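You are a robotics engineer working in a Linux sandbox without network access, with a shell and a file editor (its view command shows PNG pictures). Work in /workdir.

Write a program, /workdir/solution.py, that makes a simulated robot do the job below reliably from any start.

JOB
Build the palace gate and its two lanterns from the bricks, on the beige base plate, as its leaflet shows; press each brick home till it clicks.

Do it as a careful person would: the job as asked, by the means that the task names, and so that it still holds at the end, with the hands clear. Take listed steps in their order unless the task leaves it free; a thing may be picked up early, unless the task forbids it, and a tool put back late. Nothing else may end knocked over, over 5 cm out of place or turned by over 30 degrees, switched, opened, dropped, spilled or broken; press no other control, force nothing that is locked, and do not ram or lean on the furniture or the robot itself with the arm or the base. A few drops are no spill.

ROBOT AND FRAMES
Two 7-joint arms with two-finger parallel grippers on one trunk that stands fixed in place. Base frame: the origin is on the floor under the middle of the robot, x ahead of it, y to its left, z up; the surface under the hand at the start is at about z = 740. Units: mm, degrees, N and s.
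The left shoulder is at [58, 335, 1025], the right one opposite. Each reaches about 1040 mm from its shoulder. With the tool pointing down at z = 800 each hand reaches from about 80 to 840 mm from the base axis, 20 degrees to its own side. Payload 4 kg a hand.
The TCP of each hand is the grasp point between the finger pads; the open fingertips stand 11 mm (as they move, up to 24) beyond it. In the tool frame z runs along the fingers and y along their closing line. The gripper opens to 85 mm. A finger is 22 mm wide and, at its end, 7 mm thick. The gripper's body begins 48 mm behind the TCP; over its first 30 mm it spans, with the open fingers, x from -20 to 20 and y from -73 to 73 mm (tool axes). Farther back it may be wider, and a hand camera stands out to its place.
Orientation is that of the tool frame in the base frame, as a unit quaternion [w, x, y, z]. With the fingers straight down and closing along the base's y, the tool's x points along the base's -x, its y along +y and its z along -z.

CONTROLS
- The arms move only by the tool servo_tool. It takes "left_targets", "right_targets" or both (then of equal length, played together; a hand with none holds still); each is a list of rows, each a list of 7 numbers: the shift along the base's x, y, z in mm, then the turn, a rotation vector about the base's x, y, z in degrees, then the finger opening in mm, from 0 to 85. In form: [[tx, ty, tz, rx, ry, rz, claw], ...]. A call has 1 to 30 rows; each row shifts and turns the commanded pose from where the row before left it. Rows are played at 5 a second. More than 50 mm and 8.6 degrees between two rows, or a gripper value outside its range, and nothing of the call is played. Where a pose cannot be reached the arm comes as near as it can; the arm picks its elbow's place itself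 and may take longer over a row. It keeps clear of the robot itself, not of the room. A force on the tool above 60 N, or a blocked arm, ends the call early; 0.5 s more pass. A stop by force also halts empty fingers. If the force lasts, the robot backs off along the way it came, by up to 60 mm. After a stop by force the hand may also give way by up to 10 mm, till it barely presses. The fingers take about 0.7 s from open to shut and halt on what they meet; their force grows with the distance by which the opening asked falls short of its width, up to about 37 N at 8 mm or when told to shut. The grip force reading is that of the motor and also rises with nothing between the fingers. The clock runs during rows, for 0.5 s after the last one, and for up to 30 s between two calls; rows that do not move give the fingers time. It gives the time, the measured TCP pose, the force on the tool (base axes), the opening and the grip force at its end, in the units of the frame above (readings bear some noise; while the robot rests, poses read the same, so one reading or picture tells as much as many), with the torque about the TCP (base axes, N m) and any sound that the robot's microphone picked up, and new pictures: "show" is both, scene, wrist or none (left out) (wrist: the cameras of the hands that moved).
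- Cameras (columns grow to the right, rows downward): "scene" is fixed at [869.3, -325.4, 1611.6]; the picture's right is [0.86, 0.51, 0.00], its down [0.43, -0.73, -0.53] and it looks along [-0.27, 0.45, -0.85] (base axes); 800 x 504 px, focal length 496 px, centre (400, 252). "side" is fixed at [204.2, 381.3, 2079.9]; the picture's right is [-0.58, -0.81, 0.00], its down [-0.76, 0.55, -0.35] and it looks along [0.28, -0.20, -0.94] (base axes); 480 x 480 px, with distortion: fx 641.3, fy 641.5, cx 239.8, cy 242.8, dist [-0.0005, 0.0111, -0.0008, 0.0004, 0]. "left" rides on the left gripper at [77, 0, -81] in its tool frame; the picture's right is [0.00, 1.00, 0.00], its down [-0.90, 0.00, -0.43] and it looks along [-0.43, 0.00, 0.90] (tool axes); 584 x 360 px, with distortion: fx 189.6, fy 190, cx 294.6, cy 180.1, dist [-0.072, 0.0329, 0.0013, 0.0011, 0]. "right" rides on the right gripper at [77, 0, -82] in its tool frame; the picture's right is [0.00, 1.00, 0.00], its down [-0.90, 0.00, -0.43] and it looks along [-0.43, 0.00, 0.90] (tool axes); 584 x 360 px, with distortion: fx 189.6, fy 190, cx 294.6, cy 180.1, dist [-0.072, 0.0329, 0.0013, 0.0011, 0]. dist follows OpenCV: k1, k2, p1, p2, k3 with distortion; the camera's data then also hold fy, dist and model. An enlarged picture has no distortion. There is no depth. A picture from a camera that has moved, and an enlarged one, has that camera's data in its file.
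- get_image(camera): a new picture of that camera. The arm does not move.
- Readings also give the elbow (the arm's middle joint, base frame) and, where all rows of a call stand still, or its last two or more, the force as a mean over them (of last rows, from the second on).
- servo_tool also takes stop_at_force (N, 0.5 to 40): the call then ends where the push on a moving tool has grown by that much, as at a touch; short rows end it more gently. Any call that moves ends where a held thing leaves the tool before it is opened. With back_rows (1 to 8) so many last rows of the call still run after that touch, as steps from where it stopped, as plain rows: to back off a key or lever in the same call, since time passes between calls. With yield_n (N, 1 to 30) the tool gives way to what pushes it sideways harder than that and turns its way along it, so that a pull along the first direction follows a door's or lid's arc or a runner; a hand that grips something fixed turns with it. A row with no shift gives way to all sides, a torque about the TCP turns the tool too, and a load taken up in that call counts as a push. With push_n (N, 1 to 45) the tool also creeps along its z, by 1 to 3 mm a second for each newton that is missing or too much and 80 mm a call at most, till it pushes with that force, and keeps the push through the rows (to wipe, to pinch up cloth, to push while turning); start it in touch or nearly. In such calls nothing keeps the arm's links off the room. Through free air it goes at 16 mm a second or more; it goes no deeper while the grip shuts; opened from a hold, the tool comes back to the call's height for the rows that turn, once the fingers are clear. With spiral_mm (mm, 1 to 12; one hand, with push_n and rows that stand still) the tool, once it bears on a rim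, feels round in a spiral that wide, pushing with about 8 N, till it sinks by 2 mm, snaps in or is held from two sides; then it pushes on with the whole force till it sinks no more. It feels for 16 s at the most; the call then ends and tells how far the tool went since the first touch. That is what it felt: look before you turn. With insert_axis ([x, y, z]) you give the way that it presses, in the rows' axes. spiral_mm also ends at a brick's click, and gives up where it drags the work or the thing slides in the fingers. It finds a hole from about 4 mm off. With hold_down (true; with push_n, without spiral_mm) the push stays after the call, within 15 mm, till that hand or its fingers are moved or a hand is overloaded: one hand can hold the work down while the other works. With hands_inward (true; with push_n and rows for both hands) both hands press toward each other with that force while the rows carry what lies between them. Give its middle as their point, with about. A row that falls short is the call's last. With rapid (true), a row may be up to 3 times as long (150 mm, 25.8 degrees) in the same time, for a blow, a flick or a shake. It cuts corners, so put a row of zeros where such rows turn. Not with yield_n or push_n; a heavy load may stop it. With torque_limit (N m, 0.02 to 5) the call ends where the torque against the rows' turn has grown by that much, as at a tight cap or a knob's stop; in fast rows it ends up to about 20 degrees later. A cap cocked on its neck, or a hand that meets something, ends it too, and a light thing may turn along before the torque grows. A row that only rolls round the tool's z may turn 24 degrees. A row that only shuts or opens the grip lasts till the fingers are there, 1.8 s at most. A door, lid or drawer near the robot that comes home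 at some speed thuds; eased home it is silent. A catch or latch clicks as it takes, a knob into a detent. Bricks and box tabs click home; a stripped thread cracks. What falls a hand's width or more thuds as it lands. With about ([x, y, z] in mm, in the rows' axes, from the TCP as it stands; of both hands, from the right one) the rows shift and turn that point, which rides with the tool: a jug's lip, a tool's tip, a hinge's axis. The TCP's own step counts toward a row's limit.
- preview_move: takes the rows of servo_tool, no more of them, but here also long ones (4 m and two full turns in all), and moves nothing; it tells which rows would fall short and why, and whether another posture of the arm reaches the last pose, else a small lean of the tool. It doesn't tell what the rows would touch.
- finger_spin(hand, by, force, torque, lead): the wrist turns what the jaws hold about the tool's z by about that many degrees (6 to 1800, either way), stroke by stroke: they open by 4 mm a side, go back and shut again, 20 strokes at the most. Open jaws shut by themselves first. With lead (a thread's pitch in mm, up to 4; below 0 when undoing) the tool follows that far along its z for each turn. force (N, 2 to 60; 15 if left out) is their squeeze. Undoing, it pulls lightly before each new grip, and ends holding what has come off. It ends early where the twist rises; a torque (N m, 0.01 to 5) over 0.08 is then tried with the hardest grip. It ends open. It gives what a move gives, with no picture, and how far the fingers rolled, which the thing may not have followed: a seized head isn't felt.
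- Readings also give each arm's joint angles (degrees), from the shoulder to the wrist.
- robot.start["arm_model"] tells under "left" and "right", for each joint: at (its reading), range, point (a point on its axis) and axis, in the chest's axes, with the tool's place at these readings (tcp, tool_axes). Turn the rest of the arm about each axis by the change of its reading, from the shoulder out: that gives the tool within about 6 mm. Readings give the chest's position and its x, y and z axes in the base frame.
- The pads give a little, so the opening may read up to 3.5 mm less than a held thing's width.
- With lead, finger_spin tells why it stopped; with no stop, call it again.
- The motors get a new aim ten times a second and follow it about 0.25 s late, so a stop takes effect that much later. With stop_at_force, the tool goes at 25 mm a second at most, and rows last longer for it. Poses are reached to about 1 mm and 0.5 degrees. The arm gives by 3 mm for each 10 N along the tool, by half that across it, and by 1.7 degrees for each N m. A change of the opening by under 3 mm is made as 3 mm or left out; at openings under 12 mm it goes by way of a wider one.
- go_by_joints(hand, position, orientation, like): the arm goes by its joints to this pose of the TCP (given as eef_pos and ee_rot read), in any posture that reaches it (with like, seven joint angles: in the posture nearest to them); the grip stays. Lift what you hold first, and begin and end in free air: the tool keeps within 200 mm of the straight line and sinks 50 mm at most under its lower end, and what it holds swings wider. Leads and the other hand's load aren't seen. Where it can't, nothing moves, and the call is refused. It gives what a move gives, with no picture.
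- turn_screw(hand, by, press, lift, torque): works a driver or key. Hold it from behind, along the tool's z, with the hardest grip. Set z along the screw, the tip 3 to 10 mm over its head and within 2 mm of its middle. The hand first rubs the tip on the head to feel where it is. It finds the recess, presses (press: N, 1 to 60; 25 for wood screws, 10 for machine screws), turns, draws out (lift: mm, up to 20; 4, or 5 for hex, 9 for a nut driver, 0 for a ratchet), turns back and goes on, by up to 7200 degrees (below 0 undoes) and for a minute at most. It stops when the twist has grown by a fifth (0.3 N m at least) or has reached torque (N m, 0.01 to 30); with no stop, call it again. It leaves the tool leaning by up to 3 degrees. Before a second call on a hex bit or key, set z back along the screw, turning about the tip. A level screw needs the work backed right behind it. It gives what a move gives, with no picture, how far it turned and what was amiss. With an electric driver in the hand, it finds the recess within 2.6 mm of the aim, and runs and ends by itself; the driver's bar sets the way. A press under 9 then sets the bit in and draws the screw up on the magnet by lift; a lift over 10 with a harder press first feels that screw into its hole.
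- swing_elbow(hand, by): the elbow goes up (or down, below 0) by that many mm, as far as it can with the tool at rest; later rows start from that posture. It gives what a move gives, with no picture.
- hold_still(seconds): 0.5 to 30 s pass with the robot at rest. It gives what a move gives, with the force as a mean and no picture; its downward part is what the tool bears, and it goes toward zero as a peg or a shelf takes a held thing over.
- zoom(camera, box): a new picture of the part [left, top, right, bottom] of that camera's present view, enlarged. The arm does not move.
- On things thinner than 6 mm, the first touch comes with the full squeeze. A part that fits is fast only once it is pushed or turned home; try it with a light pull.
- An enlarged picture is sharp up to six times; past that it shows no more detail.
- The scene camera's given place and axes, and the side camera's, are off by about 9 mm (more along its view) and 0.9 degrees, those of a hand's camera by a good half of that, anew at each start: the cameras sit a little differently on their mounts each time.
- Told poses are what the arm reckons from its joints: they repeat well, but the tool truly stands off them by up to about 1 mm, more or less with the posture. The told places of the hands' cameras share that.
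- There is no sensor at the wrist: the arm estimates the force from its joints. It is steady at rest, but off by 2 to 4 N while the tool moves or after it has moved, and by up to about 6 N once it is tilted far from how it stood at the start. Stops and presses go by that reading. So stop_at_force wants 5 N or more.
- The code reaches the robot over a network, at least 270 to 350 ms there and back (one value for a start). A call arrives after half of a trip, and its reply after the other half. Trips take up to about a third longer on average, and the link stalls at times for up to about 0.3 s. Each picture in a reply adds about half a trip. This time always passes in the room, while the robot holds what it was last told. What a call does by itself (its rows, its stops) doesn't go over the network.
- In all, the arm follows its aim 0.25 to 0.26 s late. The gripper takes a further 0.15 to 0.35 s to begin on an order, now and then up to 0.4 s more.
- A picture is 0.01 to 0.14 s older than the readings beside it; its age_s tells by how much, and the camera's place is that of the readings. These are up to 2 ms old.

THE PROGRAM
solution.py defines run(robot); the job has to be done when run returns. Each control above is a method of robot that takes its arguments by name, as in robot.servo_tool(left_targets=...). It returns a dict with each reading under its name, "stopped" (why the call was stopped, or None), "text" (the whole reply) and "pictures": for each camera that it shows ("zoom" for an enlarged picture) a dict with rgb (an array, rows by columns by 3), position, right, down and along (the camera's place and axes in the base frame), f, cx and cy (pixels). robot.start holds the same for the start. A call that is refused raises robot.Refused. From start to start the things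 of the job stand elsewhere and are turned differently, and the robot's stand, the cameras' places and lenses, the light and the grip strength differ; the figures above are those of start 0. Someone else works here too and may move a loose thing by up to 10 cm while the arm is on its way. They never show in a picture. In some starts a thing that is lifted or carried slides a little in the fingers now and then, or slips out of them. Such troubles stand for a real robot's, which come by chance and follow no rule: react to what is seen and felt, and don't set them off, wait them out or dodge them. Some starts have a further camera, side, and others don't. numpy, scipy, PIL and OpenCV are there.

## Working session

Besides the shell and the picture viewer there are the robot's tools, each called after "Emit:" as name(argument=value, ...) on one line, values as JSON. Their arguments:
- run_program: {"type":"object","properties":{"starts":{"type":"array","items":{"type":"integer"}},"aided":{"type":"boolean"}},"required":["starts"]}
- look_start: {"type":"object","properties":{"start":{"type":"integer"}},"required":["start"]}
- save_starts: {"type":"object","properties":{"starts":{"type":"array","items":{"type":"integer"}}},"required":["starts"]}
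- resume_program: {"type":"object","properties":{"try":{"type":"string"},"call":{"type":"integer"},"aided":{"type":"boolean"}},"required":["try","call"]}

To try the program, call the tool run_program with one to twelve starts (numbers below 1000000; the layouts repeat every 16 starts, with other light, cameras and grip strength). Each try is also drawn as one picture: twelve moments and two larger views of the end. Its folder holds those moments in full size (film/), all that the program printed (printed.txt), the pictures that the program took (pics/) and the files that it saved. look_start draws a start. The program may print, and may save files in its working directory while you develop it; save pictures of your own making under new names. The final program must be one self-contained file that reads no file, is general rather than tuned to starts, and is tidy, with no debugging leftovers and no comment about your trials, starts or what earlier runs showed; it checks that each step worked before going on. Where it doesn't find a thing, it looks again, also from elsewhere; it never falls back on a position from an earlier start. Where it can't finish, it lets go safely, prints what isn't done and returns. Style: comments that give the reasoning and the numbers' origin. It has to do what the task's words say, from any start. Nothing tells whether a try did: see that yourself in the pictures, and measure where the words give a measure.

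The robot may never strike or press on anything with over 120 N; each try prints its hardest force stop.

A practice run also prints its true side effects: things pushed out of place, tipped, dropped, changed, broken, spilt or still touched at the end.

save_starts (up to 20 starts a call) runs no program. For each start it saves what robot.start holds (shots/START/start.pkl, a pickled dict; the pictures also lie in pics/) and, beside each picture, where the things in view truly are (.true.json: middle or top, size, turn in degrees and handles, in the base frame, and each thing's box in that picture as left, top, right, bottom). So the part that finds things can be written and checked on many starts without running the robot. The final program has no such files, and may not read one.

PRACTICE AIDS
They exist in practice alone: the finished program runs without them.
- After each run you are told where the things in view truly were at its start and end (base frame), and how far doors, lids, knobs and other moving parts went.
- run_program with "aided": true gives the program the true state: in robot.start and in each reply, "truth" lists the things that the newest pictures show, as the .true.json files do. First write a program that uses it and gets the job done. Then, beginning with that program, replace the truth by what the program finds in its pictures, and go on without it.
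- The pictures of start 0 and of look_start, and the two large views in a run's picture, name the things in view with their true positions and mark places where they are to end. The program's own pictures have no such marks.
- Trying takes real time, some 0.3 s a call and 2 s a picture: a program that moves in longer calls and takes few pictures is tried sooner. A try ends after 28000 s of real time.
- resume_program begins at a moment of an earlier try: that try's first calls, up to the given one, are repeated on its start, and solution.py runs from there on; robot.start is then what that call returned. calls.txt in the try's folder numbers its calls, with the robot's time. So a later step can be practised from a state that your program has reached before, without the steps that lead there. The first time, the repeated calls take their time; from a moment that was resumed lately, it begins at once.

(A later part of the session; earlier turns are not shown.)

```bash
cd /workdir && cat src/d_arm.py src/e_plan.py src/f_hand.py
```

```text
# ------------------------------------------------------------------ the arm and the hand

UPPER_ARM, FOREARM, HAND_LENGTH = 420.8, 314.4, 309.5      # from the arm model; the last is wrist to TCP
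REACH = 724.0       # shoulder to wrist; 11 mm short of the straight arm
JOINT_LIMITS = np.array([170, 121, 170, 140, 170, 113, 166])     # a few degrees inside the ranges
CAMERA = pose((77, 0, -81.5), np.array([[0, 1, 0], [-0.903, 0, -0.43], [-0.43, 0, 0.903]]).T)    # in the tool frame
DOWN = turn(Y, 180)     # the tool's axes with the fingers straight down


def tip_length(opening):
    """How far the fingertips stand beyond the TCP; they swing on an arc."""
    return np.interp(opening, (0, 20, 32, 44, 60, 85), (23.8, 24.0, 23.3, 21.8, 18.8, 10.9))


# A finger's section from its tip back: (distance from the tip, thickness).
FINGER = ((0, 7), (10, 9), (20, 13), (29, 17), (38, 21))


def hand_balls(opening):
    """Rows of (x, y, z, radius) that cover the hand, in the tool frame."""
    half, tip = opening / 2, tip_length(opening)
    knuckle = 59 + max(opening - 44, 0) * 0.2
    side = [(x, half + t, tip - back, 0) for back, thick in FINGER for t in (0, thick) for x in (-11, 0, 11)]
    side += [(x, y, z, 8) for x in (-12, 0, 12) for y, z in (
        (half + 24, tip - 51), ((half + 24 + knuckle) / 2, (tip - 126) / 2), (knuckle, -75), (half + 8, tip - 48),
        (45, -85), (25, -60))]
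    side += [(x, 12, z, 5) for x in (-52, -40) for z in (-85, -100, -115)]                 # box on the back
    side += [(x, 9, z, 5) for x in (55, 73, 86, 98) for z in (-85, -107)]                  # camera
    side += [(x, y, z, 12) for x in (45, 70) for y in (12, 34) for z in (-152, -173)]      # wrist housing
    side = np.array(side, float)
    column = [(0, 0, -68, 20), (0, 0, -112, 42), (0, 0, -150, 46), (0, 0, -190, 49), (0, 0, -230, 52),
              (0, 0, -270, 58), (0, 0, -HAND_LENGTH, 62)]
    return np.vstack([side, side * (1, -1, 1, 1), column])


def hand_solids(opening):
    """The parts of the hand that its own camera sees, a little larger than they are."""
    half, tip = opening / 2, tip_length(opening)
    solids = [box(-26, 26, -48, 48, -120, -46)]
    for s in (1, -1):
        for width, outline in (
                (12.5, [(half + 0.6, tip + 1.5), (half + 9, tip + 1.5), (half + 24, tip - 38), (half + 0.6, tip - 39)]),
                (22, [(half + 3, tip - 37), (half + 34, tip - 41), (78, -75), (5, -75)])):
            solids.append(Solid(np.array(outline) * (s, 1), 0, -width, width))
    return solids


def axis_turns(axis, degrees):
    return Rotation.from_rotvec(np.outer(degrees, axis), degrees=True).as_matrix()


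class Arm:
    """An arm as a ball joint at shoulder and wrist with a hinge between, which is true to about 12 mm."""

    def __init__(self, name, shoulder):
        self.name, self.shoulder = name, np.asarray(shoulder, float)
        self.side = 1 if name == "left" else -1
        self.signs = np.array([-self.side, 1, self.side, 1, self.side, 1, self.side])

    def _elbow_circle(self, tool):
        line = tool[:3, 3] - tool[:3, 2] * HAND_LENGTH - self.shoulder
        length = norm(line)
        along = line / length
        up = unit(Z - along * along[2])
        return length, along, up, np.cross(up, along) * self.side

    def stretch(self, tool):
        return norm(tool[:3, 3] - tool[:3, 2] * HAND_LENGTH - self.shoulder)

    def swivel(self, tool, elbow):
        """How far the elbow leans outward from its highest place."""
        _, _, up, out = self._elbow_circle(tool)
        return np.degrees(np.arctan2((elbow - self.shoulder) @ out, (elbow - self.shoulder) @ up))

    def joints(self, tool, swivel):
        length, along, up, out = self._elbow_circle(tool)
        ahead = np.clip((UPPER_ARM ** 2 - FOREARM ** 2 + length ** 2) / (2 * length), 0, UPPER_ARM - 0.1)
        lean = np.radians(swivel)
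        upper = along * ahead + np.sqrt(UPPER_ARM ** 2 - ahead ** 2) * (up * np.cos(lean) + out * np.sin(lean))
        angles, frame = [], np.eye(3)
        for link in (upper, along * length - upper, tool[:3, 2]):
            d = link @ frame
            roll, bend = np.degrees([np.arctan2(d[1], d[0]), np.arctan2(np.hypot(d[0], d[1]), d[2])])
            frame = frame @ turn(Z, roll) @ turn(Y, bend)
            angles += [roll, bend]
        angles.append(yaw_of(frame.T @ tool[:3, :3]) + 180)
        return wrap(np.array(angles) * self.signs)

    def places(self, joints):
        """Elbows, wrists and tool poses for rows of joint angles."""
        q = np.atleast_2d(joints) * self.signs
        upper = axis_turns(Z, q[:, 0]) @ axis_turns(Y, q[:, 1])
        fore = upper @ axis_turns(Z, q[:, 2]) @ axis_turns(Y, q[:, 3])
        hand = fore @ axis_turns(Z, q[:, 4]) @ axis_turns(Y, q[:, 5]) @ axis_turns(Z, q[:, 6] - 180)
        elbows = self.shoulder + upper[:, :, 2] * UPPER_ARM
        wrists = elbows + fore[:, :, 2] * FOREARM
        tools = np.tile(np.eye(4), (len(q), 1, 1))
        tools[:, :3, :3], tools[:, :3, 3] = hand, wrists + hand[:, :, 2] * HAND_LENGTH
        return elbows, wrists, tools

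    def give(self, tool, swivel, force):
        """The shift and the turn by which the tool yields to a force: each joint is a spring, and so is the tool."""
        elbows, wrists, _ = self.places(self.joints(tool, swivel))
        shift, spin = 0.15 * force + 0.18 * (force @ tool[:3, 2]) * tool[:3, 2], np.zeros(3)
        for joint, softness in ((self.shoulder, 1e-6), (elbows[0], 1e-6), (wrists[0], 2.8e-6)):     # rad / N mm
            lever = tool[:3, 3] - joint
            bend = softness * np.cross(lever, force)
            shift, spin = shift + np.cross(bend, lever), spin + np.degrees(bend)
        return shift, spin

    def balls(self, joints, hand):
        """Centres and radii of the balls that cover the arm and the hand, for rows of joint angles."""
        elbows, wrists, tools = self.places(joints)
        centres = [np.einsum("nij,kj->nki", tools[:, :3, :3], hand[:, :3]) + tools[:, None, :3, 3],
                   elbows[:, None] + (self.shoulder - elbows)[:, None] * np.array([0, 0.2, 0.4, 0.6])[:, None],
                   elbows[:, None] + (wrists - elbows)[:, None] * np.array([0.2, 0.4, 0.6, 0.8])[:, None]]
        radii = np.r_[hand[:, 3], 80, 70, 65, 65, 62, 60, 60, 60]
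        return np.concatenate(centres, 1).reshape(-1, 3), np.tile(radii, len(tools))


class Room:
    """What an arm has to keep clear of: the table, large things, bricks and the other arm."""

    def __init__(self, table, large=(), small=(), other_arm=None):
        self.table, self.other_arm = table, other_arm
        self.large = [(solid, inv(place)) for solid, place in large]
        self.normals = np.array([solid.normals @ place[:3, :3].T for solid, place in small]).reshape(-1, 3)
        self.offsets = np.array([solid.offsets + solid.normals @ place[:3, :3].T @ place[:3, 3]
                                 for solid, place in small]).reshape(-1)
        self.top = max([carry(place, solid.corners)[:, 2].max() for solid, place in small], default=table)

    def gaps(self, centres, radii):
        """The least gaps to the large things and the other arm, to the bricks and to the table."""
        wide = min([(solid.distance(carry(back, centres)) - radii).min() for solid, back in self.large],
                   default=99.0)
        if self.other_arm is not None:
            others, sizes = self.other_arm
            big = radii > 4
            squares = (np.sum(centres[big] ** 2, 1)[:, None] + np.sum(others ** 2, 1) - 2 * centres[big] @ others.T)
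            wide = min(wide, (np.sqrt(np.abs(squares)) - radii[big, None] - sizes).min() - 15)
        low, close = centres[:, 2] - radii < self.top + 30, 30.0
        if low.any() and len(self.offsets):
            apart = (centres[low] @ self.normals.T - self.offsets).reshape(low.sum(), -1, 6).max(2)
            close = min(close, (apart.min(1) - radii[low]).min())
        return wide, close, (centres[:, 2] - radii).min() - self.table


# Gaps to keep: large things are placed to about 4 mm, bricks seen from near by to 1 mm.
WIDE_GAP, CLOSE_GAP, TRAVEL_GAP = 10.0, 2.5, 8.0


def postures(arm, tools, hand, room, close=CLOSE_GAP):
    """The best (cost, swivel, joint angles) in which an arm passes through the tool poses, or None."""
    stretch = [arm.stretch(tool) for tool in tools]
    if max(stretch) > REACH or min(stretch) < 255:
        return None
    for swivel in (0, -25, 25):
        joints = np.array([arm.joints(tool, swivel) for tool in tools])
        if (np.abs(joints) > JOINT_LIMITS).any() or np.ptp(joints, axis=0).max() > 90:
            continue
        wide, near, low = room.gaps(*arm.balls(joints, hand))
        if near < close or low < 0:
            return None
        if wide >= WIDE_GAP:
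            cost = (0.25 * max(max(stretch) - 695, 0) + 0.12 * abs(swivel) + 0.4 * max(25 - wide, 0)
                    + 0.8 * max(close + 6 - near, 0) + 0.15 * max(np.abs(joints[:, 6]).max() - 150, 0))
            return cost, swivel, joints
    return None


def within_reach(arm, tool, reach=REACH - 4):
    """The tool pose, drawn in level toward the shoulder as far as the arm's reach demands."""
    line = tool[:3, 3] - tool[:3, 2] * HAND_LENGTH - arm.shoulder
    excess = norm(line[:2]) - np.sqrt(max(reach ** 2 - line[2] ** 2, 0))
    return shifted(tool, -max(excess, 0) * unit(line * (1, 1, 0)))


def route(arm, start, goal, hand, room):
    """Stops (tool pose, swivel) from one such pair to another, as low as is clear, or None.

    Between stops the joints turn evenly, so the way of every ball is known.
    """
    ends = [room.gaps(*arm.balls(arm.joints(*stop), hand)) for stop in (start, goal)]
    needed = np.minimum((WIDE_GAP, TRAVEL_GAP, TRAVEL_GAP), np.min(ends, 0) - 1.5)

    def clear(a, b):
        qa, qb = arm.joints(*a), arm.joints(*b)
        count = int(3 + norm(a[0][:3, 3] - b[0][:3, 3]) / 12 + np.abs(qa - qb).max() / 5)
        joints = np.linspace(qa, qb, count)
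        return (np.abs(joints[1:]) < JOINT_LIMITS + 4).all() and all(room.gaps(*arm.balls(joints, hand)) >= needed)

    def link(a, b, inward, depth):
        """Stops after a up to b. Even turns make the tool sag or bulge, so long ways are split."""
        middle = arm.places((arm.joints(*a) + arm.joints(*b)) / 2)[2][0]
        level = (a[0][2, 3] + b[0][2, 3]) / 2
        if not inward and abs(middle[2, 3] - level) < 20 and clear(a, b):
            return [b]
        if depth == 0:
            return None
        middle[2, 3] = level
        middle[:2, 3] += inward * unit(arm.shoulder[:2] * (1, 0.5) - middle[:2, 3])
        stop = within_reach(arm, middle), (a[1] + b[1]) / 2
        first = link(a, stop, 0, depth - 1)
        second = first and link(stop, b, 0, depth - 1)
        return second and first + second

    def raised(stop, rise, inward):
        tool = shifted(stop[0], Z * rise + inward * unit((arm.shoulder * (1, 0.5, 0) - stop[0][:3, 3]) * (1, 1, 0)))
        return within_reach(arm, tool), stop[1]

    heights = start[0][2, 3], goal[0][2, 3]
    levels = sorted({*heights, *np.arange(min(heights) + 30, room.table + 330, 35)})
    for aside, inward in ((0, 0), (0, 90), (60, 0), (60, 90), (120, 150)):
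        for level in levels:
            stops = [start]
            if level > heights[0] + 1 or aside:
                stops.append(raised(start, max(level - heights[0], 0), aside))
            leave = len(stops)
            if level > heights[1] + 1 or aside:
                stops.append(raised(goal, max(level - heights[1], 0), aside))
            stops.append(goal)
            way = []
            for k, (a, b) in enumerate(zip(stops, stops[1:]), 1):
                part = link(a, b, inward, 2) if k == leave else link(a, b, 0, 0)
                if not part:
                    break
                way += part
            else:
                return way
    return None


# ------------------------------------------------------------------ choosing grips

class Grip:
    """A way to hold a brick: `tool` is the tool's pose in the brick's frame."""

    def __init__(self, shape, rest, yaw, lean, roll=0, lowest=4.0, along=0.0):
        # `rest` turns the brick as it lies; `lowest` is the fingertips' height over what it lies on.
        corners = shape.body.corners @ rest.T
        floor = (shape.hull @ rest.T)[:, 2].min()
        level = turn(Z, yaw)
        across = corners @ level[:, 1]
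        self.width = np.ptp(across)
        self.lean, self.roll, self.yaw = lean, roll, yaw
        self.opening = min(self.width + 16, 85)
        # Over the studs that a sloped brick rests on; over the middle of the others.
        point = rest @ (shape.middle - X * (8 if shape.form == "slope" and self.width < 40 else 0))
        point += level[:, 1] * (across.min() + self.width / 2 - point @ level[:, 1]) + level[:, 0] * along
        axes = level @ turn(X, roll) @ turn(Y, lean) @ DOWN
        depth = min(8.0, max(corners[:, 2].max() - floor - lowest, 2) / 2)
        spread = (self.opening / 2 + 7) * abs(axes[2, 1]) + 11 * abs(axes[2, 0])
        point[2] = floor + lowest + spread - depth * axes[2, 2]
        tool = pose(point - axes[:, 2] * (tip_length(self.width) - depth), axes)
        self.tool = pose(rot=rest.T) @ tool
        self.cost = 0.5 * abs(lean) + 0.02 * lean ** 2 + 2 * abs(roll) + 0.6 * abs(along) + 8 * (self.width > 40)

    def holding(self, in_tool):
        """The same grip with the brick at this pose in the tool frame."""
        grip = copy.copy(self)
        grip.tool = inv(in_tool)
        return grip


def lowest_tips(kind, on_plate):
    """Fingertips' height over the brick's underside: clear of the plate's studs, or of the brick below."""
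    return 1.2 if kind == "black cap" else STUD_HEIGHT + 2.2 if on_plate else 4.0


def building_grips(kind, on_plate):
    """Grips across the brick's two studs, with the hand leaning about the closing line if reach needs it."""
    shape = KINDS[kind]
    yaws = range(0, 360, 45 if shape.form == "round" else 90 if shape.symmetry == 90 else 180)
    grips = [Grip(shape, np.eye(3), yaw, lean, lowest=lowest_tips(kind, on_plate))
             for yaw in yaws for lean in (0, 5, -5, 10, -10, 15, -15, 20, -20, 26, -26)]
    for grip in grips:
        grip.cost += 3 * (grip.yaw % 90 != 0)
    return sorted(grips, key=lambda grip: grip.cost)


def fetching_grips(kind):
    """Any grip that will do to bring an upright brick to a better place."""
    shape = KINDS[kind]
    lowest = 1.2 if shape.height < COURSE or shape.form == "slope" else 2.5
    room = shape.half[0] - 14
    grips = [Grip(shape, np.eye(3), yaw, lean, roll, lowest, along)
             for yaw in range(0, 360, 15 if shape.form == "round" else 90)
             for along in ((0, -room / 2, room / 2) if yaw % 180 == 0 and room > 9 and shape.form == "box" else (0,))
             for lean in (0, 8, -8, 16, -16, 24, -24, 32, -32) for roll in (0, 10, -10, 20, -20)]
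    return sorted((grip for grip in grips if grip.width < 70), key=lambda grip: grip.cost)


def brick_balls(shape, in_tool):
    low, high = shape.bounds.corners.min(0), shape.bounds.corners.max(0)
    points = np.stack(np.meshgrid(*(np.linspace(a, b, int((b - a) / 16) + 2) for a, b in zip(low, high))), -1)
    points = carry(in_tool, points.reshape(-1, 3))
    return np.column_stack([points, np.zeros(len(points))])


HOVER = 38.0    # lift that takes fingertips and a held brick 14 mm over the bricks that lie about
SEAT_HOVER = 30.0


def can_take(arm, place, grip, room):
    tool = place @ grip.tool
    return postures(arm, [shifted(tool, Z * h) for h in (0, HOVER / 2, HOVER)], hand_balls(grip.opening), room)


def can_seat(arm, target, grip, room):
    tool = target @ grip.tool
    return postures(arm, [shifted(tool, Z * h) for h in (0, SEAT_HOVER)], hand_balls(grip.width + 8), room, 1.0)


def symmetric(shape, place):
    return [place @ flat(0, 0, 0, yaw) for yaw in range(0, 360, shape.symmetry)]


# ------------------------------------------------------------------ moving and looking

class Setback(Exception):
    """A step did not work; the job looks round `point` and tries again."""

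    def __init__(self, what, point=None):
        super().__init__(what)
        self.point = point


class Hand:
    """One arm's readings, moves and camera."""

    def __init__(self, robot, name):
        self.robot, self.name = robot, name
        start = robot.start
        joints = start["arm_model"][name]["point"]
        self.arm = Arm(name, np.array(start["chest position"]) + (*joints[0][:2], joints[1][2]))
        self.lens = start["pictures"][name]
        self.mount = np.eye(4)      # how the camera sits off its told pose
        self.clicks = 0
        self.read(start)
        self.aim = self.tool        # where the commanded pose puts the tool in free air
        self.asked = min(self.opening, 85.0)
        self.held = None            # (brick, its pose in the tool frame)
        self.grip = None
        self.parked = False

    def read(self, reply):
        w, *xyz = reply[self.name + "_ee_rot"]
        self.tool = pose(reply[self.name + "_eef_pos"], Rotation.from_quat([*xyz, w]).as_matrix())
        self.force = np.array(reply.get(self.name + "_mean force", reply[self.name + "_force"]), float)
        self.opening = reply[self.name + "_opening"]
        self.swivel = self.arm.swivel(self.tool, np.array(reply[self.name + "_elbow"]))
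        self.stopped = reply["stopped"]
        self.squeeze = reply[self.name + "_grip_force"]
        self.clicks += str(reply.get("heard", "")).count("click")
        log("   ", self.name[0], reply["time"], self.tool[:3, 3], "F", self.force, "T", reply[self.name + "_ft_torque"], "op", self.opening, reply[self.name + "_grip_force"], "sw %.0f" % self.swivel, {k: v for k, v in reply.items() if not k.startswith(("left", "right", "chest", "text", "pictures", "truth", "time", "arm_model")) and v} or "")  #DBG

    def check_load(self):
        if self.held and self.opening < self.grip.width - 5:
            brick, self.held = self.held[0], None
            raise Setback(f"the {brick.kind} slipped out", self.tool[:3, 3])

    def let_go(self, opening):
        self.held = None
        self.set_opening(opening)

    def balls(self):
        balls = hand_balls(self.opening)
        return np.vstack([balls, brick_balls(self.held[0].shape, self.held[1])]) if self.held else balls

    def rows(self, rows, touching=False, **options):
        rows = [[float(value) for value in row] for row in rows]
        self.read(self.robot.servo_tool(**{self.name + "_targets": rows}, **options))
        for row in rows:
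            self.aim = pose(self.aim[:3, 3] + row[:3], turn(row[3:6]) @ self.aim[:3, :3])
        # Each move ends about 0.3 mm off its aim at random, so a reading only draws the aim part of the way.
        miss = (self.tool - self.aim)[:3, 3]
        if self.stopped or not touching:
            share = 1.0 if self.stopped or norm(miss) > 2 else 0.3
            self.aim = pose(self.aim[:3, 3] + share * miss,
                            turn(rotvec(self.tool[:3, :3] @ self.aim[:3, :3].T), share) @ self.aim[:3, :3])
        if touching: log("    AIM", (self.tool - self.aim)[:3, 3], rotvec(self.tool[:3, :3] @ self.aim[:3, :3].T))  #DBG
        self.check_load()

    def nudge(self, shift, spin=(0, 0, 0), pace=15.0, rest=0, **options):
        """Shifts and turns the commanded pose, by `pace` mm a row at most; `rest` still rows follow."""
        count = int(np.clip(np.ceil(max(norm(np.array(shift, float)) / pace, norm(np.array(spin, float)) / 4)),
                            1, 30 - rest))
        step = [*(np.array(shift) / count), *(np.array(spin) / count), self.asked]
        self.parked = False
        self.rows([step] * count + [[0] * 6 + [self.asked]] * rest, **options)

    def move(self, tool, **options):
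        """A short straight move through free air."""
        self.nudge((tool - self.aim)[:3, 3], rotvec(tool[:3, :3] @ self.aim[:3, :3].T), **options)

    def through(self, aims, rest=2):
        """Takes the commanded pose through these poses, one a row, while the tool may be held back by a touch."""
        steps = [[*(b - a)[:3, 3], *rotvec(b[:3, :3] @ a[:3, :3].T), self.asked]
                 for a, b in zip([self.aim, *aims], aims)]
        self.rows(steps + [[0] * 6 + [self.asked]] * rest, touching=True)

    def leaning(self, tool, push):
        """The aim that makes the tool, held at this pose, push straight down with so many newtons."""
        shift, spin = self.arm.give(tool, self.swivel, Z * push)
        bent = max(1 - 3.5 / push, 0)       # friction in the joints bears the first 3.5 N
        return pose(tool[:3, 3] - shift * (bent, bent, 1), turn(-spin, bent) @ tool[:3, :3])

    def set_opening(self, opening):
        if abs(opening - self.asked) >= 3:
            self.asked = opening
            self.rows([[0] * 6 + [opening]])

    def follow(self, stops):
        """Goes through a route's stops by the joints, which also settles where the elbow is."""
        self.parked = False
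        for tool, swivel in stops:
            x, y, z, w = Rotation.from_matrix(tool[:3, :3]).as_quat()
            try:
                self.read(self.robot.go_by_joints(
                    hand=self.name, position=tool[:3, 3].tolist(), orientation=[float(v) for v in (w, x, y, z)],
                    like=np.clip(self.arm.joints(tool, swivel), -174, 174).tolist()))
            except self.robot.Refused as refusal:
                raise Setback(f"the {self.name} arm refused a move ({refusal})") from None
            self.aim = self.tool
            self.check_load()
            if self.stopped or norm(self.tool[:3, 3] - tool[:3, 3]) > 6:
                raise Setback(f"the {self.name} arm stopped on its way ({self.stopped})", self.tool[:3, 3])

    def look(self, boxes):
        """One view from enlargements of parts [left, top, right, bottom] of the camera's picture."""
        pictures = [self.robot.zoom(camera=self.name, box=[float(v) for v in part])["pictures"]["zoom"]
                    for part in boxes]
        axes = np.stack([pictures[0][key] for key in ("right", "down", "along")], 1)
        told = pose(pictures[0]["position"], Rotation.from_matrix(axes).as_matrix())
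        view = View(*stitch(pictures), told @ self.mount, self.name, self.tool)
        view.hiders = [(solid, self.tool) for solid in hand_solids(self.opening)]
        keep_view(view, pictures, self.opening)  #DBG
        return view

    def look_at(self, points, most=5.0, least=1.25):
        """A view of the points, enlarged between `least` and `most` times."""
        lens = self.lens
        size = np.array(lens["rgb"].shape[1::-1], float)
        local = carry(inv(self.tool @ CAMERA @ self.mount), points)
        rays = local[:, :2] / np.maximum(local[:, 2:], 10)
        spread = np.minimum(np.sum(rays ** 2, 1), 2.5)[:, None]
        rays *= 1 + lens["dist"][0] * spread + lens["dist"][1] * spread ** 2
        pixels = np.clip(rays * lens["f"] + (lens["cx"], lens["cy"]), 0, size)
        half = size / 2 * np.clip(((np.ptp(pixels, axis=0) + 6) / size).max(), 1 / most, 1 / least)
        middle = np.clip((pixels.min(0) + pixels.max(0)) / 2, half, size - half)
        return self.look([[*(middle - half), *(middle + half)]])

    def look_wide(self):
        """The table from under the camera out to the fingers, sharp enough to show studs from 340 mm."""
        return self.look([[u, v, u + 216, v + 133] for v in (0, 88) for u in (40, 186, 332)])
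```

```bash
cd /workdir && cat src/g_job.py
```

```text
# ------------------------------------------------------------------ the job

TABLE = 740.0       # from the task's description
WALL = box(-2000, 2000, 0, 500, -1000, 1500)


class Plan:
    """Take `brick` with `hand` by `grip`, and bring it to `goal`: its seat, or a place on the table."""

    def __init__(self, cost, hand, brick, grip, goal, final):
        self.cost, self.hand, self.brick, self.grip, self.goal, self.final = cost, hand, brick, grip, goal, final


class Job:
    def __init__(self, robot):
        self.robot = robot
        self.hands = [Hand(robot, "left"), Hand(robot, "right")]
        self.plate = None       # the plate's pose, turned the way that the model is built
        self.built = 0          # how many of the model's bricks are home
        self.bricks = []        # the loose ones
        self.fixtures = []      # (solid, pose) of the leaflet and of walls
        self.ground = None      # outline within which there is certainly table

    # -------------------------------------------------------------- the room

    def assembly(self, count=None):
        return alone(PLATE) + [(KINDS[kind], local) for kind, local in MODEL[:self.built if count is None else count]]

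    def other(self, hand):
        return self.hands[hand is self.hands[0]]

    def rest_pose(self, hand):
        """Drawn in and high in front of its shoulder, where the other arm has no business."""
        return pose((hand.arm.shoulder[0] + 360, hand.arm.shoulder[1], TABLE + 270), turn(Z, 180) @ DOWN)

    def room(self, hand, without=None, plate=None, count=None, now=False):
        """The room as a hand will find it once the other one rests (or, with `now`, as it is)."""
        other = self.other(hand)
        stop = (other.tool, other.swivel) if now else (self.rest_pose(other), 0)
        centres, radii = other.arm.balls(other.arm.joints(*stop), hand_balls(48))
        plate = self.plate if plate is None else plate
        small = [(brick.shape.bounds, brick.pose) for brick in self.bricks if brick is not without]
        if plate is not None:
            small += [(shape.bounds, plate @ local) for shape, local in self.assembly(count)]
        return Room(TABLE, self.fixtures, small, (centres[radii > 4], radii[radii > 4]))

    def travel(self, hand, tool, swivel=0):
        stops = route(hand.arm, (hand.tool, hand.swivel), (tool, swivel), hand.balls(), self.room(hand, now=True))
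        if stops is None:
            raise Setback(f"the {hand.name} arm has no clear way")
        log("travel", hand.name, [s[0][:3, 3].round().tolist() for s in stops])  #DBG
        hand.follow(stops)

    def rest(self, hand):
        if not hand.parked:
            self.travel(hand, self.rest_pose(hand))
            hand.parked = True

    def viewpoint(self, hand, point, height, headings):
        """A (tool pose, swivel) from which the camera sees a point between its foot and the fingers."""
        room, shoulder = self.room(hand), hand.arm.shoulder
        bearing = np.degrees(np.arctan2(point[1] - shoulder[1], point[0] - shoulder[0]))
        for back in (0, 40, 80, 130):
            for heading in headings:
                axes = turn(Z, bearing + heading * hand.arm.side) @ DOWN
                spot = np.array([*point[:2], TABLE + height]) - axes[:, 0] * (77 - 0.17 * (height + 81))
                spot -= back * unit((spot - shoulder * (1, 0.5, 1)) * (1, 1, 0))
                tool = within_reach(hand.arm, pose(spot, axes), 705)
                found = postures(hand.arm, [tool], hand_balls(hand.opening), room, 20)
                if found and found[0] < 6:
                    return tool, found[1]
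        return None

    # -------------------------------------------------------------- the first look round

    def survey(self):
        """Finds the plate, the bricks, the leaflet and any wall, and how each camera sits."""
        views, outward = [], []
        for hand, offsets in zip(self.hands, ((-193, 47), (-53, -293))):
            side = hand.arm.side
            # Two views a hand cover the table from wall to wall; the outer one keeps the elbow near the shoulder's plane.
            for offset in offsets:
                y = hand.arm.shoulder[1] + side * offset
                self.travel(hand, pose((590, y, TABLE + 260), turn(Z, 90 * side) @ DOWN))
                views.append(hand.look_wide())
                if offset == max(offsets):
                    outward.append(hand.look([[130, 110, 460, 313]]))
        patches = beige_patches(views, TABLE)
        if not patches:
            raise Setback("the plate is not in sight")
        self.find_fixtures(views, outward, patches[0])
        for hand in self.hands[::-1]:
            self.calibrate(hand, patches[0], [view for view in views if view.hand == hand.name])
            for view in views + outward:
                if view.hand == hand.name:
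                    view.camera = view.camera @ hand.mount
        self.find_fixtures(views, outward, self.plate[:2, 3])
        self.bricks = distinct([brick for view in views for brick in find_bricks(view, TABLE, self.may_lie_at)])
        corners = [b.middle for b in self.bricks] + list(carry(self.plate, PLATE.body.corners))
        self.ground = cv2.convexHull(np.float32([corner[:2] for corner in corners]))
        self.plate = min(symmetric(PLATE, self.plate), key=self.effort)
        log("survey", self.plate[:2, 3], yaw_of(self.plate), [(p[:2, 3], yaw_of(p)) for _, p in self.fixtures], len(self.bricks), sorted(b.kind for b in self.bricks))  #DBG

    def find_fixtures(self, views, outward, plate):
        leaflet = find_leaflet(views, TABLE, plate)
        self.fixtures = [(LEAFLET, leaflet)] if leaflet is not None else []
        for hand, view in zip(self.hands, outward):
            wall = find_wall([view], TABLE, hand.arm.side, abs(hand.arm.shoulder[1]) + 70)
            if wall is not None:
                self.fixtures.append((WALL, wall))

    def calibrate(self, hand, plate, views):
        """Measures how the hand's camera sits by looking at the plate from three sides."""
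        self.rest(self.other(hand))
        fits = []
        for headings, height in (((280, 260, 300), 150), ((190, 170, 210), 125), ((90, 110, 70), 150),
                                 ((235, 145), 175), ((50, 310), 175)):
            stop = self.viewpoint(hand, plate, height, headings) if len(fits) < 3 else None
            if stop:
                self.travel(hand, *stop)
                view = hand.look_at(np.array([*plate[:2], TABLE]) + circle(12) * 100, least=1.7)
                fits += filter(None, [find_bare_plate(view, TABLE)])
        if len(fits) < 2:
            raise Setback("the plate could not be measured")
        hand.mount, self.plate, worst = mount_error(fits, TABLE)
        # The far views add the long base that shows how the camera is turned about the tool's axis.
        for view in views:
            fit = refine(view, alone(PLATE), view.camera @ inv(view.camera @ hand.mount) @ self.plate, FREE, 3.0)
            fit = refine(view, alone(PLATE), fit.pose, FREE, 1.0)
            if fit.share > 0.5 and fit.match > 0.6:
                fits.append(fit)
        hand.mount, self.plate, worst = mount_error(fits, TABLE)
        log("mount", hand.name, hand.mount[:3, 3], rotvec(hand.mount[:3, :3]), self.plate[:2, 3], yaw_of(self.plate), [round(f.match, 2) for f in fits], worst)  #DBG

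    def may_lie_at(self, spot):
        point = np.array([*spot[:2], TABLE + 3])
        solids = self.fixtures + [(PLATE.body, self.plate)]
        return spot[0] > 250 and all(solid.distance(carry(inv(place), point)) > 3 for solid, place in solids)

    def effort(self, plate):
        """How awkward the model is to reach with the plate taken this way round."""
        return sum(min([cost for cost, *_ in self.seatings(index, plate, 1)], default=300)
                   for index in range(len(MODEL)))

    # -------------------------------------------------------------- planning

    def seatings(self, index, plate=None, per_hand=999):
        """The ways (cost, hand, grip, seat) to press a brick of the model home."""
        kind, local = MODEL[index]
        plate = self.plate if plate is None else plate
        ways = []
        for hand in self.hands:
            room, count = self.room(hand, plate=plate, count=index), 0
            for grip in building_grips(kind, local[2, 3] < COURSE):
                found = count < per_hand and can_seat(hand.arm, plate @ local, grip, room)
                if found:
                    ways.append((grip.cost + found[0], hand, grip, plate @ local))
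                    count += 1
        return sorted(ways, key=lambda way: way[0])

    def errand(self, hand, brick, grip, goal):
        """The cost of the way: changing hands, the distances and the roll of the wrist."""
        arm, take, bring = hand.arm, brick.pose @ grip.tool, goal @ grip.tool
        turns = np.abs(arm.joints(take, 0) - arm.joints(bring, 0)).max()
        empty = np.abs(arm.joints(take, 0) - arm.joints(hand.tool, hand.swivel)).max()
        return 3 * hand.parked + 0.01 * norm(take[:3, 3] - bring[:3, 3]) + 0.025 * turns + 0.01 * empty

    def plan(self):
        kind = MODEL[self.built][0]
        shape = KINDS[kind]
        bricks = [brick for brick in self.bricks if brick.kind == kind]
        if not bricks:
            raise Setback(f"no loose {kind} is known")
        seatings = self.seatings(self.built)
        if not seatings:
            raise Setback(f"the place of the {kind} is out of reach")
        best = Plan(np.inf, *[None] * 5)
        for brick in bricks:
            rooms = {hand: self.room(hand, brick) for hand in self.hands}
            for cost, hand, grip, seat in seatings:
                for place in symmetric(shape, brick.pose) if cost < best.cost else ():
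                    found = can_take(hand.arm, place, grip, rooms[hand])
                    if found:
                        # The brick keeps its frame; the grip and the seat are turned instead.
                        spin = inv(brick.pose) @ place
                        turned = grip.holding(inv(spin @ grip.tool))
                        total = cost + found[0] + self.errand(hand, brick, turned, seat @ inv(spin))
                        if total < best.cost:
                            best = Plan(total, hand, brick, turned, seat @ inv(spin), True)
        if best.cost > seatings[0][0] + 22:
            for brick in bricks:
                relay = self.plan_relay(brick, seatings)
                if relay and relay.cost < best.cost:
                    best = relay
        if best.hand is None:
            raise Setback(f"there is no way to take a {kind}")
        return best

    def free_spots(self, brick):
        """Points on the table with room round them, the nearest to the brick's way to the plate first."""
        spots = MAP[::7, ::7].reshape(-1, 2)
        spots = spots[[cv2.pointPolygonTest(self.ground, (float(x), float(y)), True) > 15 for x, y in spots]]
        points = np.column_stack([spots, np.full(len(spots), TABLE + 3)])
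        solids = [(b.shape.body, b.pose) for b in self.bricks if b is not brick] + [(PLATE.body, self.plate)]
        room = np.min([solid.distance(carry(inv(place), points)) for solid, place in solids + self.fixtures], 0)
        room -= norm(np.array(brick.shape.half))
        cost = 0.012 * (norm(points - brick.middle) + norm(points - self.plate[:3, 3])) + 0.25 * np.maximum(35 - room, 0)
        return [(cost[i], points[i]) for i in np.argsort(cost) if room[i] > 12]

    def plan_relay(self, brick, seatings):
        """A first grip that only brings the brick to where a good second one can take it."""
        rooms = {hand: self.room(hand, brick) for hand in self.hands}
        takes = []
        for grip in fetching_grips(brick.kind):
            if takes and grip.cost > min(take[0] for take in takes) + 8:
                break
            for hand in self.hands:
                found = can_take(hand.arm, brick.pose, grip, rooms[hand])
                if found:
                    takes.append((grip.cost + found[0], hand, grip))
        takes = sorted(takes, key=lambda take: take[0])[:4]
        best, tried = None, []
        for spot_cost, spot in self.free_spots(brick) if takes else ():
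            if any(norm(spot - old) < 45 for old in tried):
                continue
            tried.append(spot)
            if best and len(tried) > 8:
                break
            for yaw in range(0, 360, 30):
                place = flat(*spot[:2], TABLE, yaw)
                first = next(((cost + found[0], hand, grip) for cost, hand, grip in takes
                              for found in [can_take(hand.arm, place, grip, rooms[hand])] if found), None)
                second = first and next((cost + found[0] for cost, hand, grip, _ in seatings[:6]
                                         for found in [can_take(hand.arm, place, grip, rooms[hand])] if found), None)
                if second is not None:
                    total = 14 + spot_cost + 0.5 * first[0] + second + 0.5 * self.errand(first[1], brick, first[2], place)
                    if best is None or total < best.cost:
                        best = Plan(total, first[1], brick, first[2], place, False)
        return best

    # -------------------------------------------------------------- taking a brick

    def sight(self, hand, brick):
        """Measures the brick from the hand's hover; False if it is not about where it was."""
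        view = hand.look_at(brick.middle + circle(8) * (norm(np.array(brick.shape.half)) + 22))
        parts = alone(brick.shape)
        fit = locate(view, parts, spun(brick.pose, range(-9, 10, 3)), 9)
        fit = fit and refine(view, parts, fit.pose, FREE[[0, 1, 2, 5]], 1.0, (30, 30, 0.15, 30))
        log("sight", brick.kind, fit and ("%.2f" % fit.match, fit.pose[:3, 3] - brick.pose[:3, 3], yaw_of(inv(brick.pose) @ fit.pose)))  #DBG
        note("sight", view, parts, fit)  #DBG
        if not fit or fit.match < 0.45 or not looks_like(view, brick.kind, fit.pose):
            return False
        brick.pose = shifted(fit.pose, Z * (brick.pose[2, 3] - fit.pose[2, 3]))
        return True

    def take(self, plan):
        hand, brick, grip = plan.hand, plan.brick, plan.grip
        self.rest(self.other(hand))
        hand.set_opening(grip.opening)
        room = self.room(hand, brick)
        self.travel(hand, shifted(brick.pose @ grip.tool, Z * HOVER), can_take(hand.arm, brick.pose, grip, room)[1])
        for _ in range(3):
            if not self.sight(hand, brick):
                raise Setback(f"the {brick.kind} is not where it was", brick.middle)
            tool = brick.pose @ grip.tool
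            offset = norm((tool - hand.tool)[:2, 3])
            if offset > 1.5:
                hand.move(shifted(tool, Z * HOVER))
            if offset < 5:
                break
        thin = brick.shape.height < COURSE
        hand.move(shifted(tool, Z * (3 if thin else 0)), stop_at_force=10)
        if hand.tool[2, 3] > tool[2, 3] + 5:
            raise Setback("the fingers met something on the way down", brick.middle)
        if thin:
            # The arm's 1 mm of doubt is much on a 6.4 mm edge: feel for the table, then clear it.
            hand.nudge(-Z * 11, pace=0.8, stop_at_force=5)
            drop = tip_length(grip.width) - tip_length(grip.opening)
            log("touch", hand.tool[2, 3] - tool[2, 3], drop)  #DBG
            hand.move(shifted(hand.tool, Z * (drop + 1.0)))
        hand.set_opening(0)
        if abs(hand.opening - grip.width) > 4:
            hand.set_opening(grip.opening)
            raise Setback(f"the fingers did not close on the {brick.kind}", brick.middle)
        # Shutting, the fingers have centred the brick and turned it square to them.
        found, meant = inv(hand.tool) @ brick.pose, inv(grip.tool)
        hand.held, hand.grip = (brick, pose(found[:3, 3] * (1, 0, 1) + meant[:3, 3] * Y, meant[:3, :3])), grip
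        self.bricks.remove(brick)
        hand.nudge(Z * HOVER, pace=10)
        self.measure_held(hand)

    def measure_held(self, hand):
        """Measures where the brick sits in the fingers."""
        brick, expected = hand.held
        place = hand.tool @ expected
        view = hand.look_at(carry(place, brick.shape.hull * 1.15), most=4.0)
        parts = alone(brick.shape)
        ways = np.kron(np.eye(2), hand.tool[:3, :3].T)
        slack = (3, 2, 3, 0.3, 3, 3 if brick.shape.form == "round" else 0.5)
        middle = carry(place, brick.shape.middle)
        guesses = [pose(middle + hand.tool[:3, 2] * deeper, turn(hand.tool[:3, 1], pitch)) @ pose(-middle) @ place
                   for deeper in (-4, 0, 4) for pitch in (-8, -4, 0, 4, 8)]
        fit = strongest(refine(view, parts, refine(view, parts, guess, ways, 2.0, slack).pose, ways, 0.7, slack)
                        for guess in [place] + scan(view, parts, guesses, 9, 3, True))
        hand.held = brick, inv(hand.tool) @ fit.pose
        log("held %.2f" % fit.match, hand.held[1][:3, 3], "d", hand.held[1][:3, 3] - expected[:3, 3], rotvec(hand.held[1][:3, :3] @ expected[:3, :3].T))  #DBG
        note("held", view, parts, fit)  #DBG

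    def put_down(self, plan):
        hand, brick = plan.hand, plan.brick
        swivel = can_take(hand.arm, plan.goal, plan.grip, self.room(hand))[1]
        self.travel(hand, shifted(plan.goal @ inv(hand.held[1]), Z * HOVER), swivel)
        self.measure_held(hand)
        hand.move(shifted(plan.goal @ inv(hand.held[1]), Z * 3), stop_at_force=10)
        hand.nudge(-Z * 8, pace=1.0, stop_at_force=5)
        hand.let_go(plan.grip.opening)
        brick.pose = plan.goal
        self.bricks.append(brick)
        hand.nudge(Z * HOVER)

    def set_aside(self, hand):
        """Puts what the hand holds back on the table, the way it lay."""
        brick, in_tool = hand.held
        grip, room = hand.grip.holding(in_tool), self.room(hand)
        for _, spot in self.free_spots(brick)[:60]:
            for yaw in range(0, 360, 45):
                place = flat(*spot[:2], TABLE, yaw_of(brick.pose) + yaw)
                if can_take(hand.arm, place, grip, room):
                    return self.put_down(Plan(0, hand, brick, grip, place, False))
        raise Setback(f"there is no place to put the {brick.kind} down")

    # -------------------------------------------------------------- pressing a brick home

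    def measure_seat(self, hand, local):
        """Where a seat (given on the plate) is, in the same camera's eyes as the held brick."""
        seat = self.plate @ local
        view = hand.look_at(np.vstack([carry(self.plate, PLATE.body.corners), carry(seat, PLATE.body.corners * 0.3)]),
                            least=1.8)
        brick, in_tool = hand.held
        view.hiders.append((brick.shape.bounds, hand.tool @ in_tool))
        parts = self.assembly()
        guess = scan(view, parts, spun(self.plate, (-2, -1, 0, 1, 2)), 7, 1, True)[0]
        fit = refine(view, parts, guess, FREE[[0, 1, 2, 5]], 2.0, (30, 30, 1, 30))
        fit = refine(view, parts, fit.pose, FREE, 0.8, (30, 30, 1, 0.2, 0.2, 30))
        log("seat %.2f %.2f" % (fit.match, fit.share), fit.pose[:3, 3] - self.plate[:3, 3], rotvec(fit.pose[:3, :3] @ self.plate[:3, :3].T))  #DBG
        note("seat", view, parts, fit)  #DBG
        if fit.match < 0.45:
            raise Setback("the plate is not where it was", self.plate[:3, 3])
        self.plate = flat(*fit.pose[:2, 3], TABLE, yaw_of(fit.pose))
        seat = fit.pose @ local
        return flat(*seat[:3, 3], yaw_of(seat))

    def measure_home(self, hand, local):
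        """The tool's pose with the held brick home."""
        self.measure_held(hand)
        return self.measure_seat(hand, local) @ inv(hand.held[1])

    def feel_for_studs(self, hand, home, radius):
        """Sets the brick on the studs with 3.5 N and circles, till it drops 1 mm onto their rounded rims.

        It has to be within about 0.5 mm for that. Once it is, it takes the light plate along.
        """
        shape, in_tool = hand.held[0].shape, hand.held[1]
        rim = shifted(home, Z * STUD_HEIGHT)
        middle = carry(rim @ in_tool, (0, 0, 0))
        twist = np.degrees(0.2 * radius / shape.half[0]) * (shape.half[0] > 20)
        aims = [rim, hand.leaning(rim, 3.5), hand.leaning(rim, 3.5)]
        for k, r in enumerate([*np.linspace(1.0, radius, 18), radius / 2, 0]):
            step = turn(Z, 55 * k) @ X * r
            about = pose(middle + step, turn(Z, twist * np.sin(k * 1.7) * (r > 0))) @ pose(-middle)
            aims.append(hand.leaning(about @ rim, 3.5))
        hand.through(aims)

    def push_home(self, hand, limit):
        """Pushes straight down in steps of 6 N till the brick clicks; gives how far the tool sank."""
        top, clicks = hand.tool[2, 3], hand.clicks
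        for push in np.linspace(12, limit, max(int((limit - 12) / 6 + 1.5), 2)):
            aim = hand.leaning(hand.tool, push)
            hand.through([pose((aim[:3, 3] + hand.aim[:3, 3]) / 2, aim[:3, :3]), aim])
            log("   P %.0f" % push, "%.1f" % (top - hand.tool[2, 3]), hand.force, hand.clicks - clicks)  #DBG
            if hand.clicks > clicks or hand.stopped or (push > 22 and top - hand.tool[2, 3] < 0.3):
                break
        sunk = top - hand.tool[2, 3]
        hand.through([hand.leaning(hand.tool, 2)])
        return sunk

    def press(self, hand, local):
        """Presses the held brick onto its studs as far as the grip allows."""
        own = MODEL[self.built][1][:3, 3]
        # A neighbour in the same course leaves 0.3 mm of room, so the brick passes its top 2 mm aside.
        aside = sum((unit(own - other[:3, 3]) for _, other in MODEL[:self.built]
                     if other[2, 3] == own[2] and norm(own - other[:3, 3]) < 50), np.zeros(3))
        aside = self.plate[:3, :3] @ aside * 2
        home = self.measure_home(hand, local)
        if norm((home - hand.tool)[:2, 3]) > 2 or aside.any():
            hand.move(shifted(home, Z * SEAT_HOVER + aside))
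        hand.move(shifted(home, Z * 7.5 + aside), stop_at_force=10)
        if hand.stopped:
            raise Setback("the brick met something on the way down", home[:3, 3])
        for radius in (2.4, 2.8, 3.2, 3.6, 3.6):
            hand.move(shifted(home, Z * 7))
            self.feel_for_studs(hand, home, radius)
            first = home  #DBG
            home = self.measure_home(hand, local)
            miss = (hand.tool - home)[:3, 3]
            log("LANDED", self.built, radius, "moved", (hand.tool - first)[:3, 3] @ hand.tool[:3, :3], "miss", miss @ hand.tool[:3, :3], rotvec(hand.tool[:3, :3] @ home[:3, :3].T))  #DBG
            if norm(miss[:2]) < 1.5 and miss[2] < STUD_HEIGHT + 1.5:
                # The pads hold about as many newtons along them as the grip force reads.
                sunk = self.push_home(hand, min(0.85 * hand.squeeze, 32))
                log("PUSHED", self.built, hand.held[0].kind, "%.1f" % sunk, "clicks", hand.clicks, "grip", hand.squeeze)  #DBG
                if hand.clicks:
                    return
                if sunk > 0.3:
                    home = self.measure_home(hand, local)
                    miss = (hand.tool - home)[:3, 3]
                    log("AFTER", miss @ hand.tool[:3, :3])  #DBG
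                    if norm(miss[:2]) < 1.5 and miss[2] < STUD_HEIGHT - 0.7:
                        return
            hand.move(shifted(hand.tool, Z * 4))
        raise Setback(f"the {hand.held[0].kind} would not go onto its studs", home[:3, 3])

    def press_on_top(self, hand, brick):
        """Finishes a brick that has not clicked, with the shut fingertips on its studs."""
        shape, axes = brick.shape, hand.tool[:3, :3]
        hand.set_opening(0)
        spots = (-12,) if shape.form == "slope" else (0, -24, 24) if shape.half[0] > 30 else (0,)
        for x in spots:
            top = carry(brick.pose, (x, 0, shape.height + 2 * STUD_HEIGHT))
            tool = pose(top - axes[:, 2] * tip_length(0) + Z * 11 * abs(axes[2, 0]), axes)
            hand.move(shifted(tool, Z * 6))
            hand.nudge(-Z * 16, pace=1.5, stop_at_force=6)
            self.push_home(hand, 42)
            log("ONTOP", self.built, x, hand.clicks)  #DBG
            hand.move(shifted(tool, Z * 10))
            if hand.clicks:
                return

    def seat(self, plan):
        hand, brick = plan.hand, plan.brick
        local = inv(self.plate) @ plan.goal
        found = can_seat(hand.arm, plan.goal, plan.grip.holding(hand.held[1]), self.room(hand))
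        if not found:
            raise Setback(f"the {brick.kind} sits badly in the fingers", hand.tool[:3, 3])
        self.travel(hand, shifted(plan.goal @ inv(hand.held[1]), Z * SEAT_HOVER), found[1])
        hand.clicks = 0
        self.press(hand, local)
        if hand.clicks: h2 = self.measure_home(hand, local); log("HOME", self.built, brick.kind, (hand.tool - h2)[:3, 3] @ hand.tool[:3, :3])  #DBG
        hand.let_go(plan.grip.width + 10)
        brick.pose = self.plate @ local
        hand.nudge(Z * 30)
        if not hand.clicks:
            self.press_on_top(hand, brick)
        if not hand.clicks:
            self.bricks.append(brick)
            raise Setback(f"the {brick.kind} did not click", brick.middle)
        self.built += 1

    # -------------------------------------------------------------- after a setback

    def look_round(self, point):
        """Looks at the table round a point and puts the list of loose bricks right."""
        hand = min(self.hands, key=lambda hand: norm(hand.arm.shoulder[:2] - point[:2]) + 100 * hand.parked)
        self.rest(self.other(hand))
        hand.set_opening(85)
        stop = self.viewpoint(hand, point, 220, (180, 230, 130, 270, 90))
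        if stop is None:
            raise Setback("a place cannot be looked at")
        self.travel(hand, *stop)
        view = hand.look_wide()
        note("round", view, self.assembly(), None, plate=self.plate, point=point, bricks=[(b.kind, b.pose) for b in self.bricks])  #DBG
        kept = []
        for brick in self.bricks:
            fit = refine(view, alone(brick.shape), brick.pose, ON_TABLE, 3.0)
            if fit.share < 0.7 or fit.match > 0.4:
                kept.append(brick)
        found = find_bricks(view, TABLE, lambda spot: self.may_lie_at(spot) and all(
            brick.distance([*spot[:2], TABLE + 3]) > 4 for brick in kept))
        log("ROUND gone", [(b.kind, b.middle) for b in self.bricks if b not in kept], "found", [(b.kind, b.middle) for b in found])  #DBG
        self.bricks = kept + found
        if not found: hand.look_at(np.array([*point[:2], TABLE]) + circle(8) * 70)  #DBG

    def recover(self, setback):
        for hand in self.hands:
            if not hand.parked:
                hand.move(within_reach(hand.arm, shifted(hand.tool, Z * 30)))
        for hand in self.hands:
            if hand.held:
                self.set_aside(hand)
        if setback.point is None:
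            raise setback
        self.look_round(setback.point)

    def build(self):
        setbacks = 0
        while self.built < len(MODEL):
            try:
                plan = self.plan()
                log("PLAN", self.built, plan.brick.kind, plan.brick.middle, plan.hand.name, "final" if plan.final else plan.goal[:2, 3], "lean", plan.grip.lean, plan.grip.roll, "w %.0f cost %.0f" % (plan.grip.width, plan.cost))  #DBG
                self.take(plan)
                if plan.final:
                    self.seat(plan)
                else:
                    self.put_down(plan)
            except Setback as setback:
                log("SETBACK", self.built, setback)  #DBG
                setbacks += 1
                if setbacks > 10:
                    raise
                self.recover(setback)


def run(robot):
    job = Job(robot)
    try:
        job.survey()
        job.build()
        for hand in job.hands:
            job.rest(hand)
    except Setback as setback:
        log("GAVE UP", job.built, setback)  #DBG
        print(f"Not finished, {job.built} bricks are home: {setback}")
```

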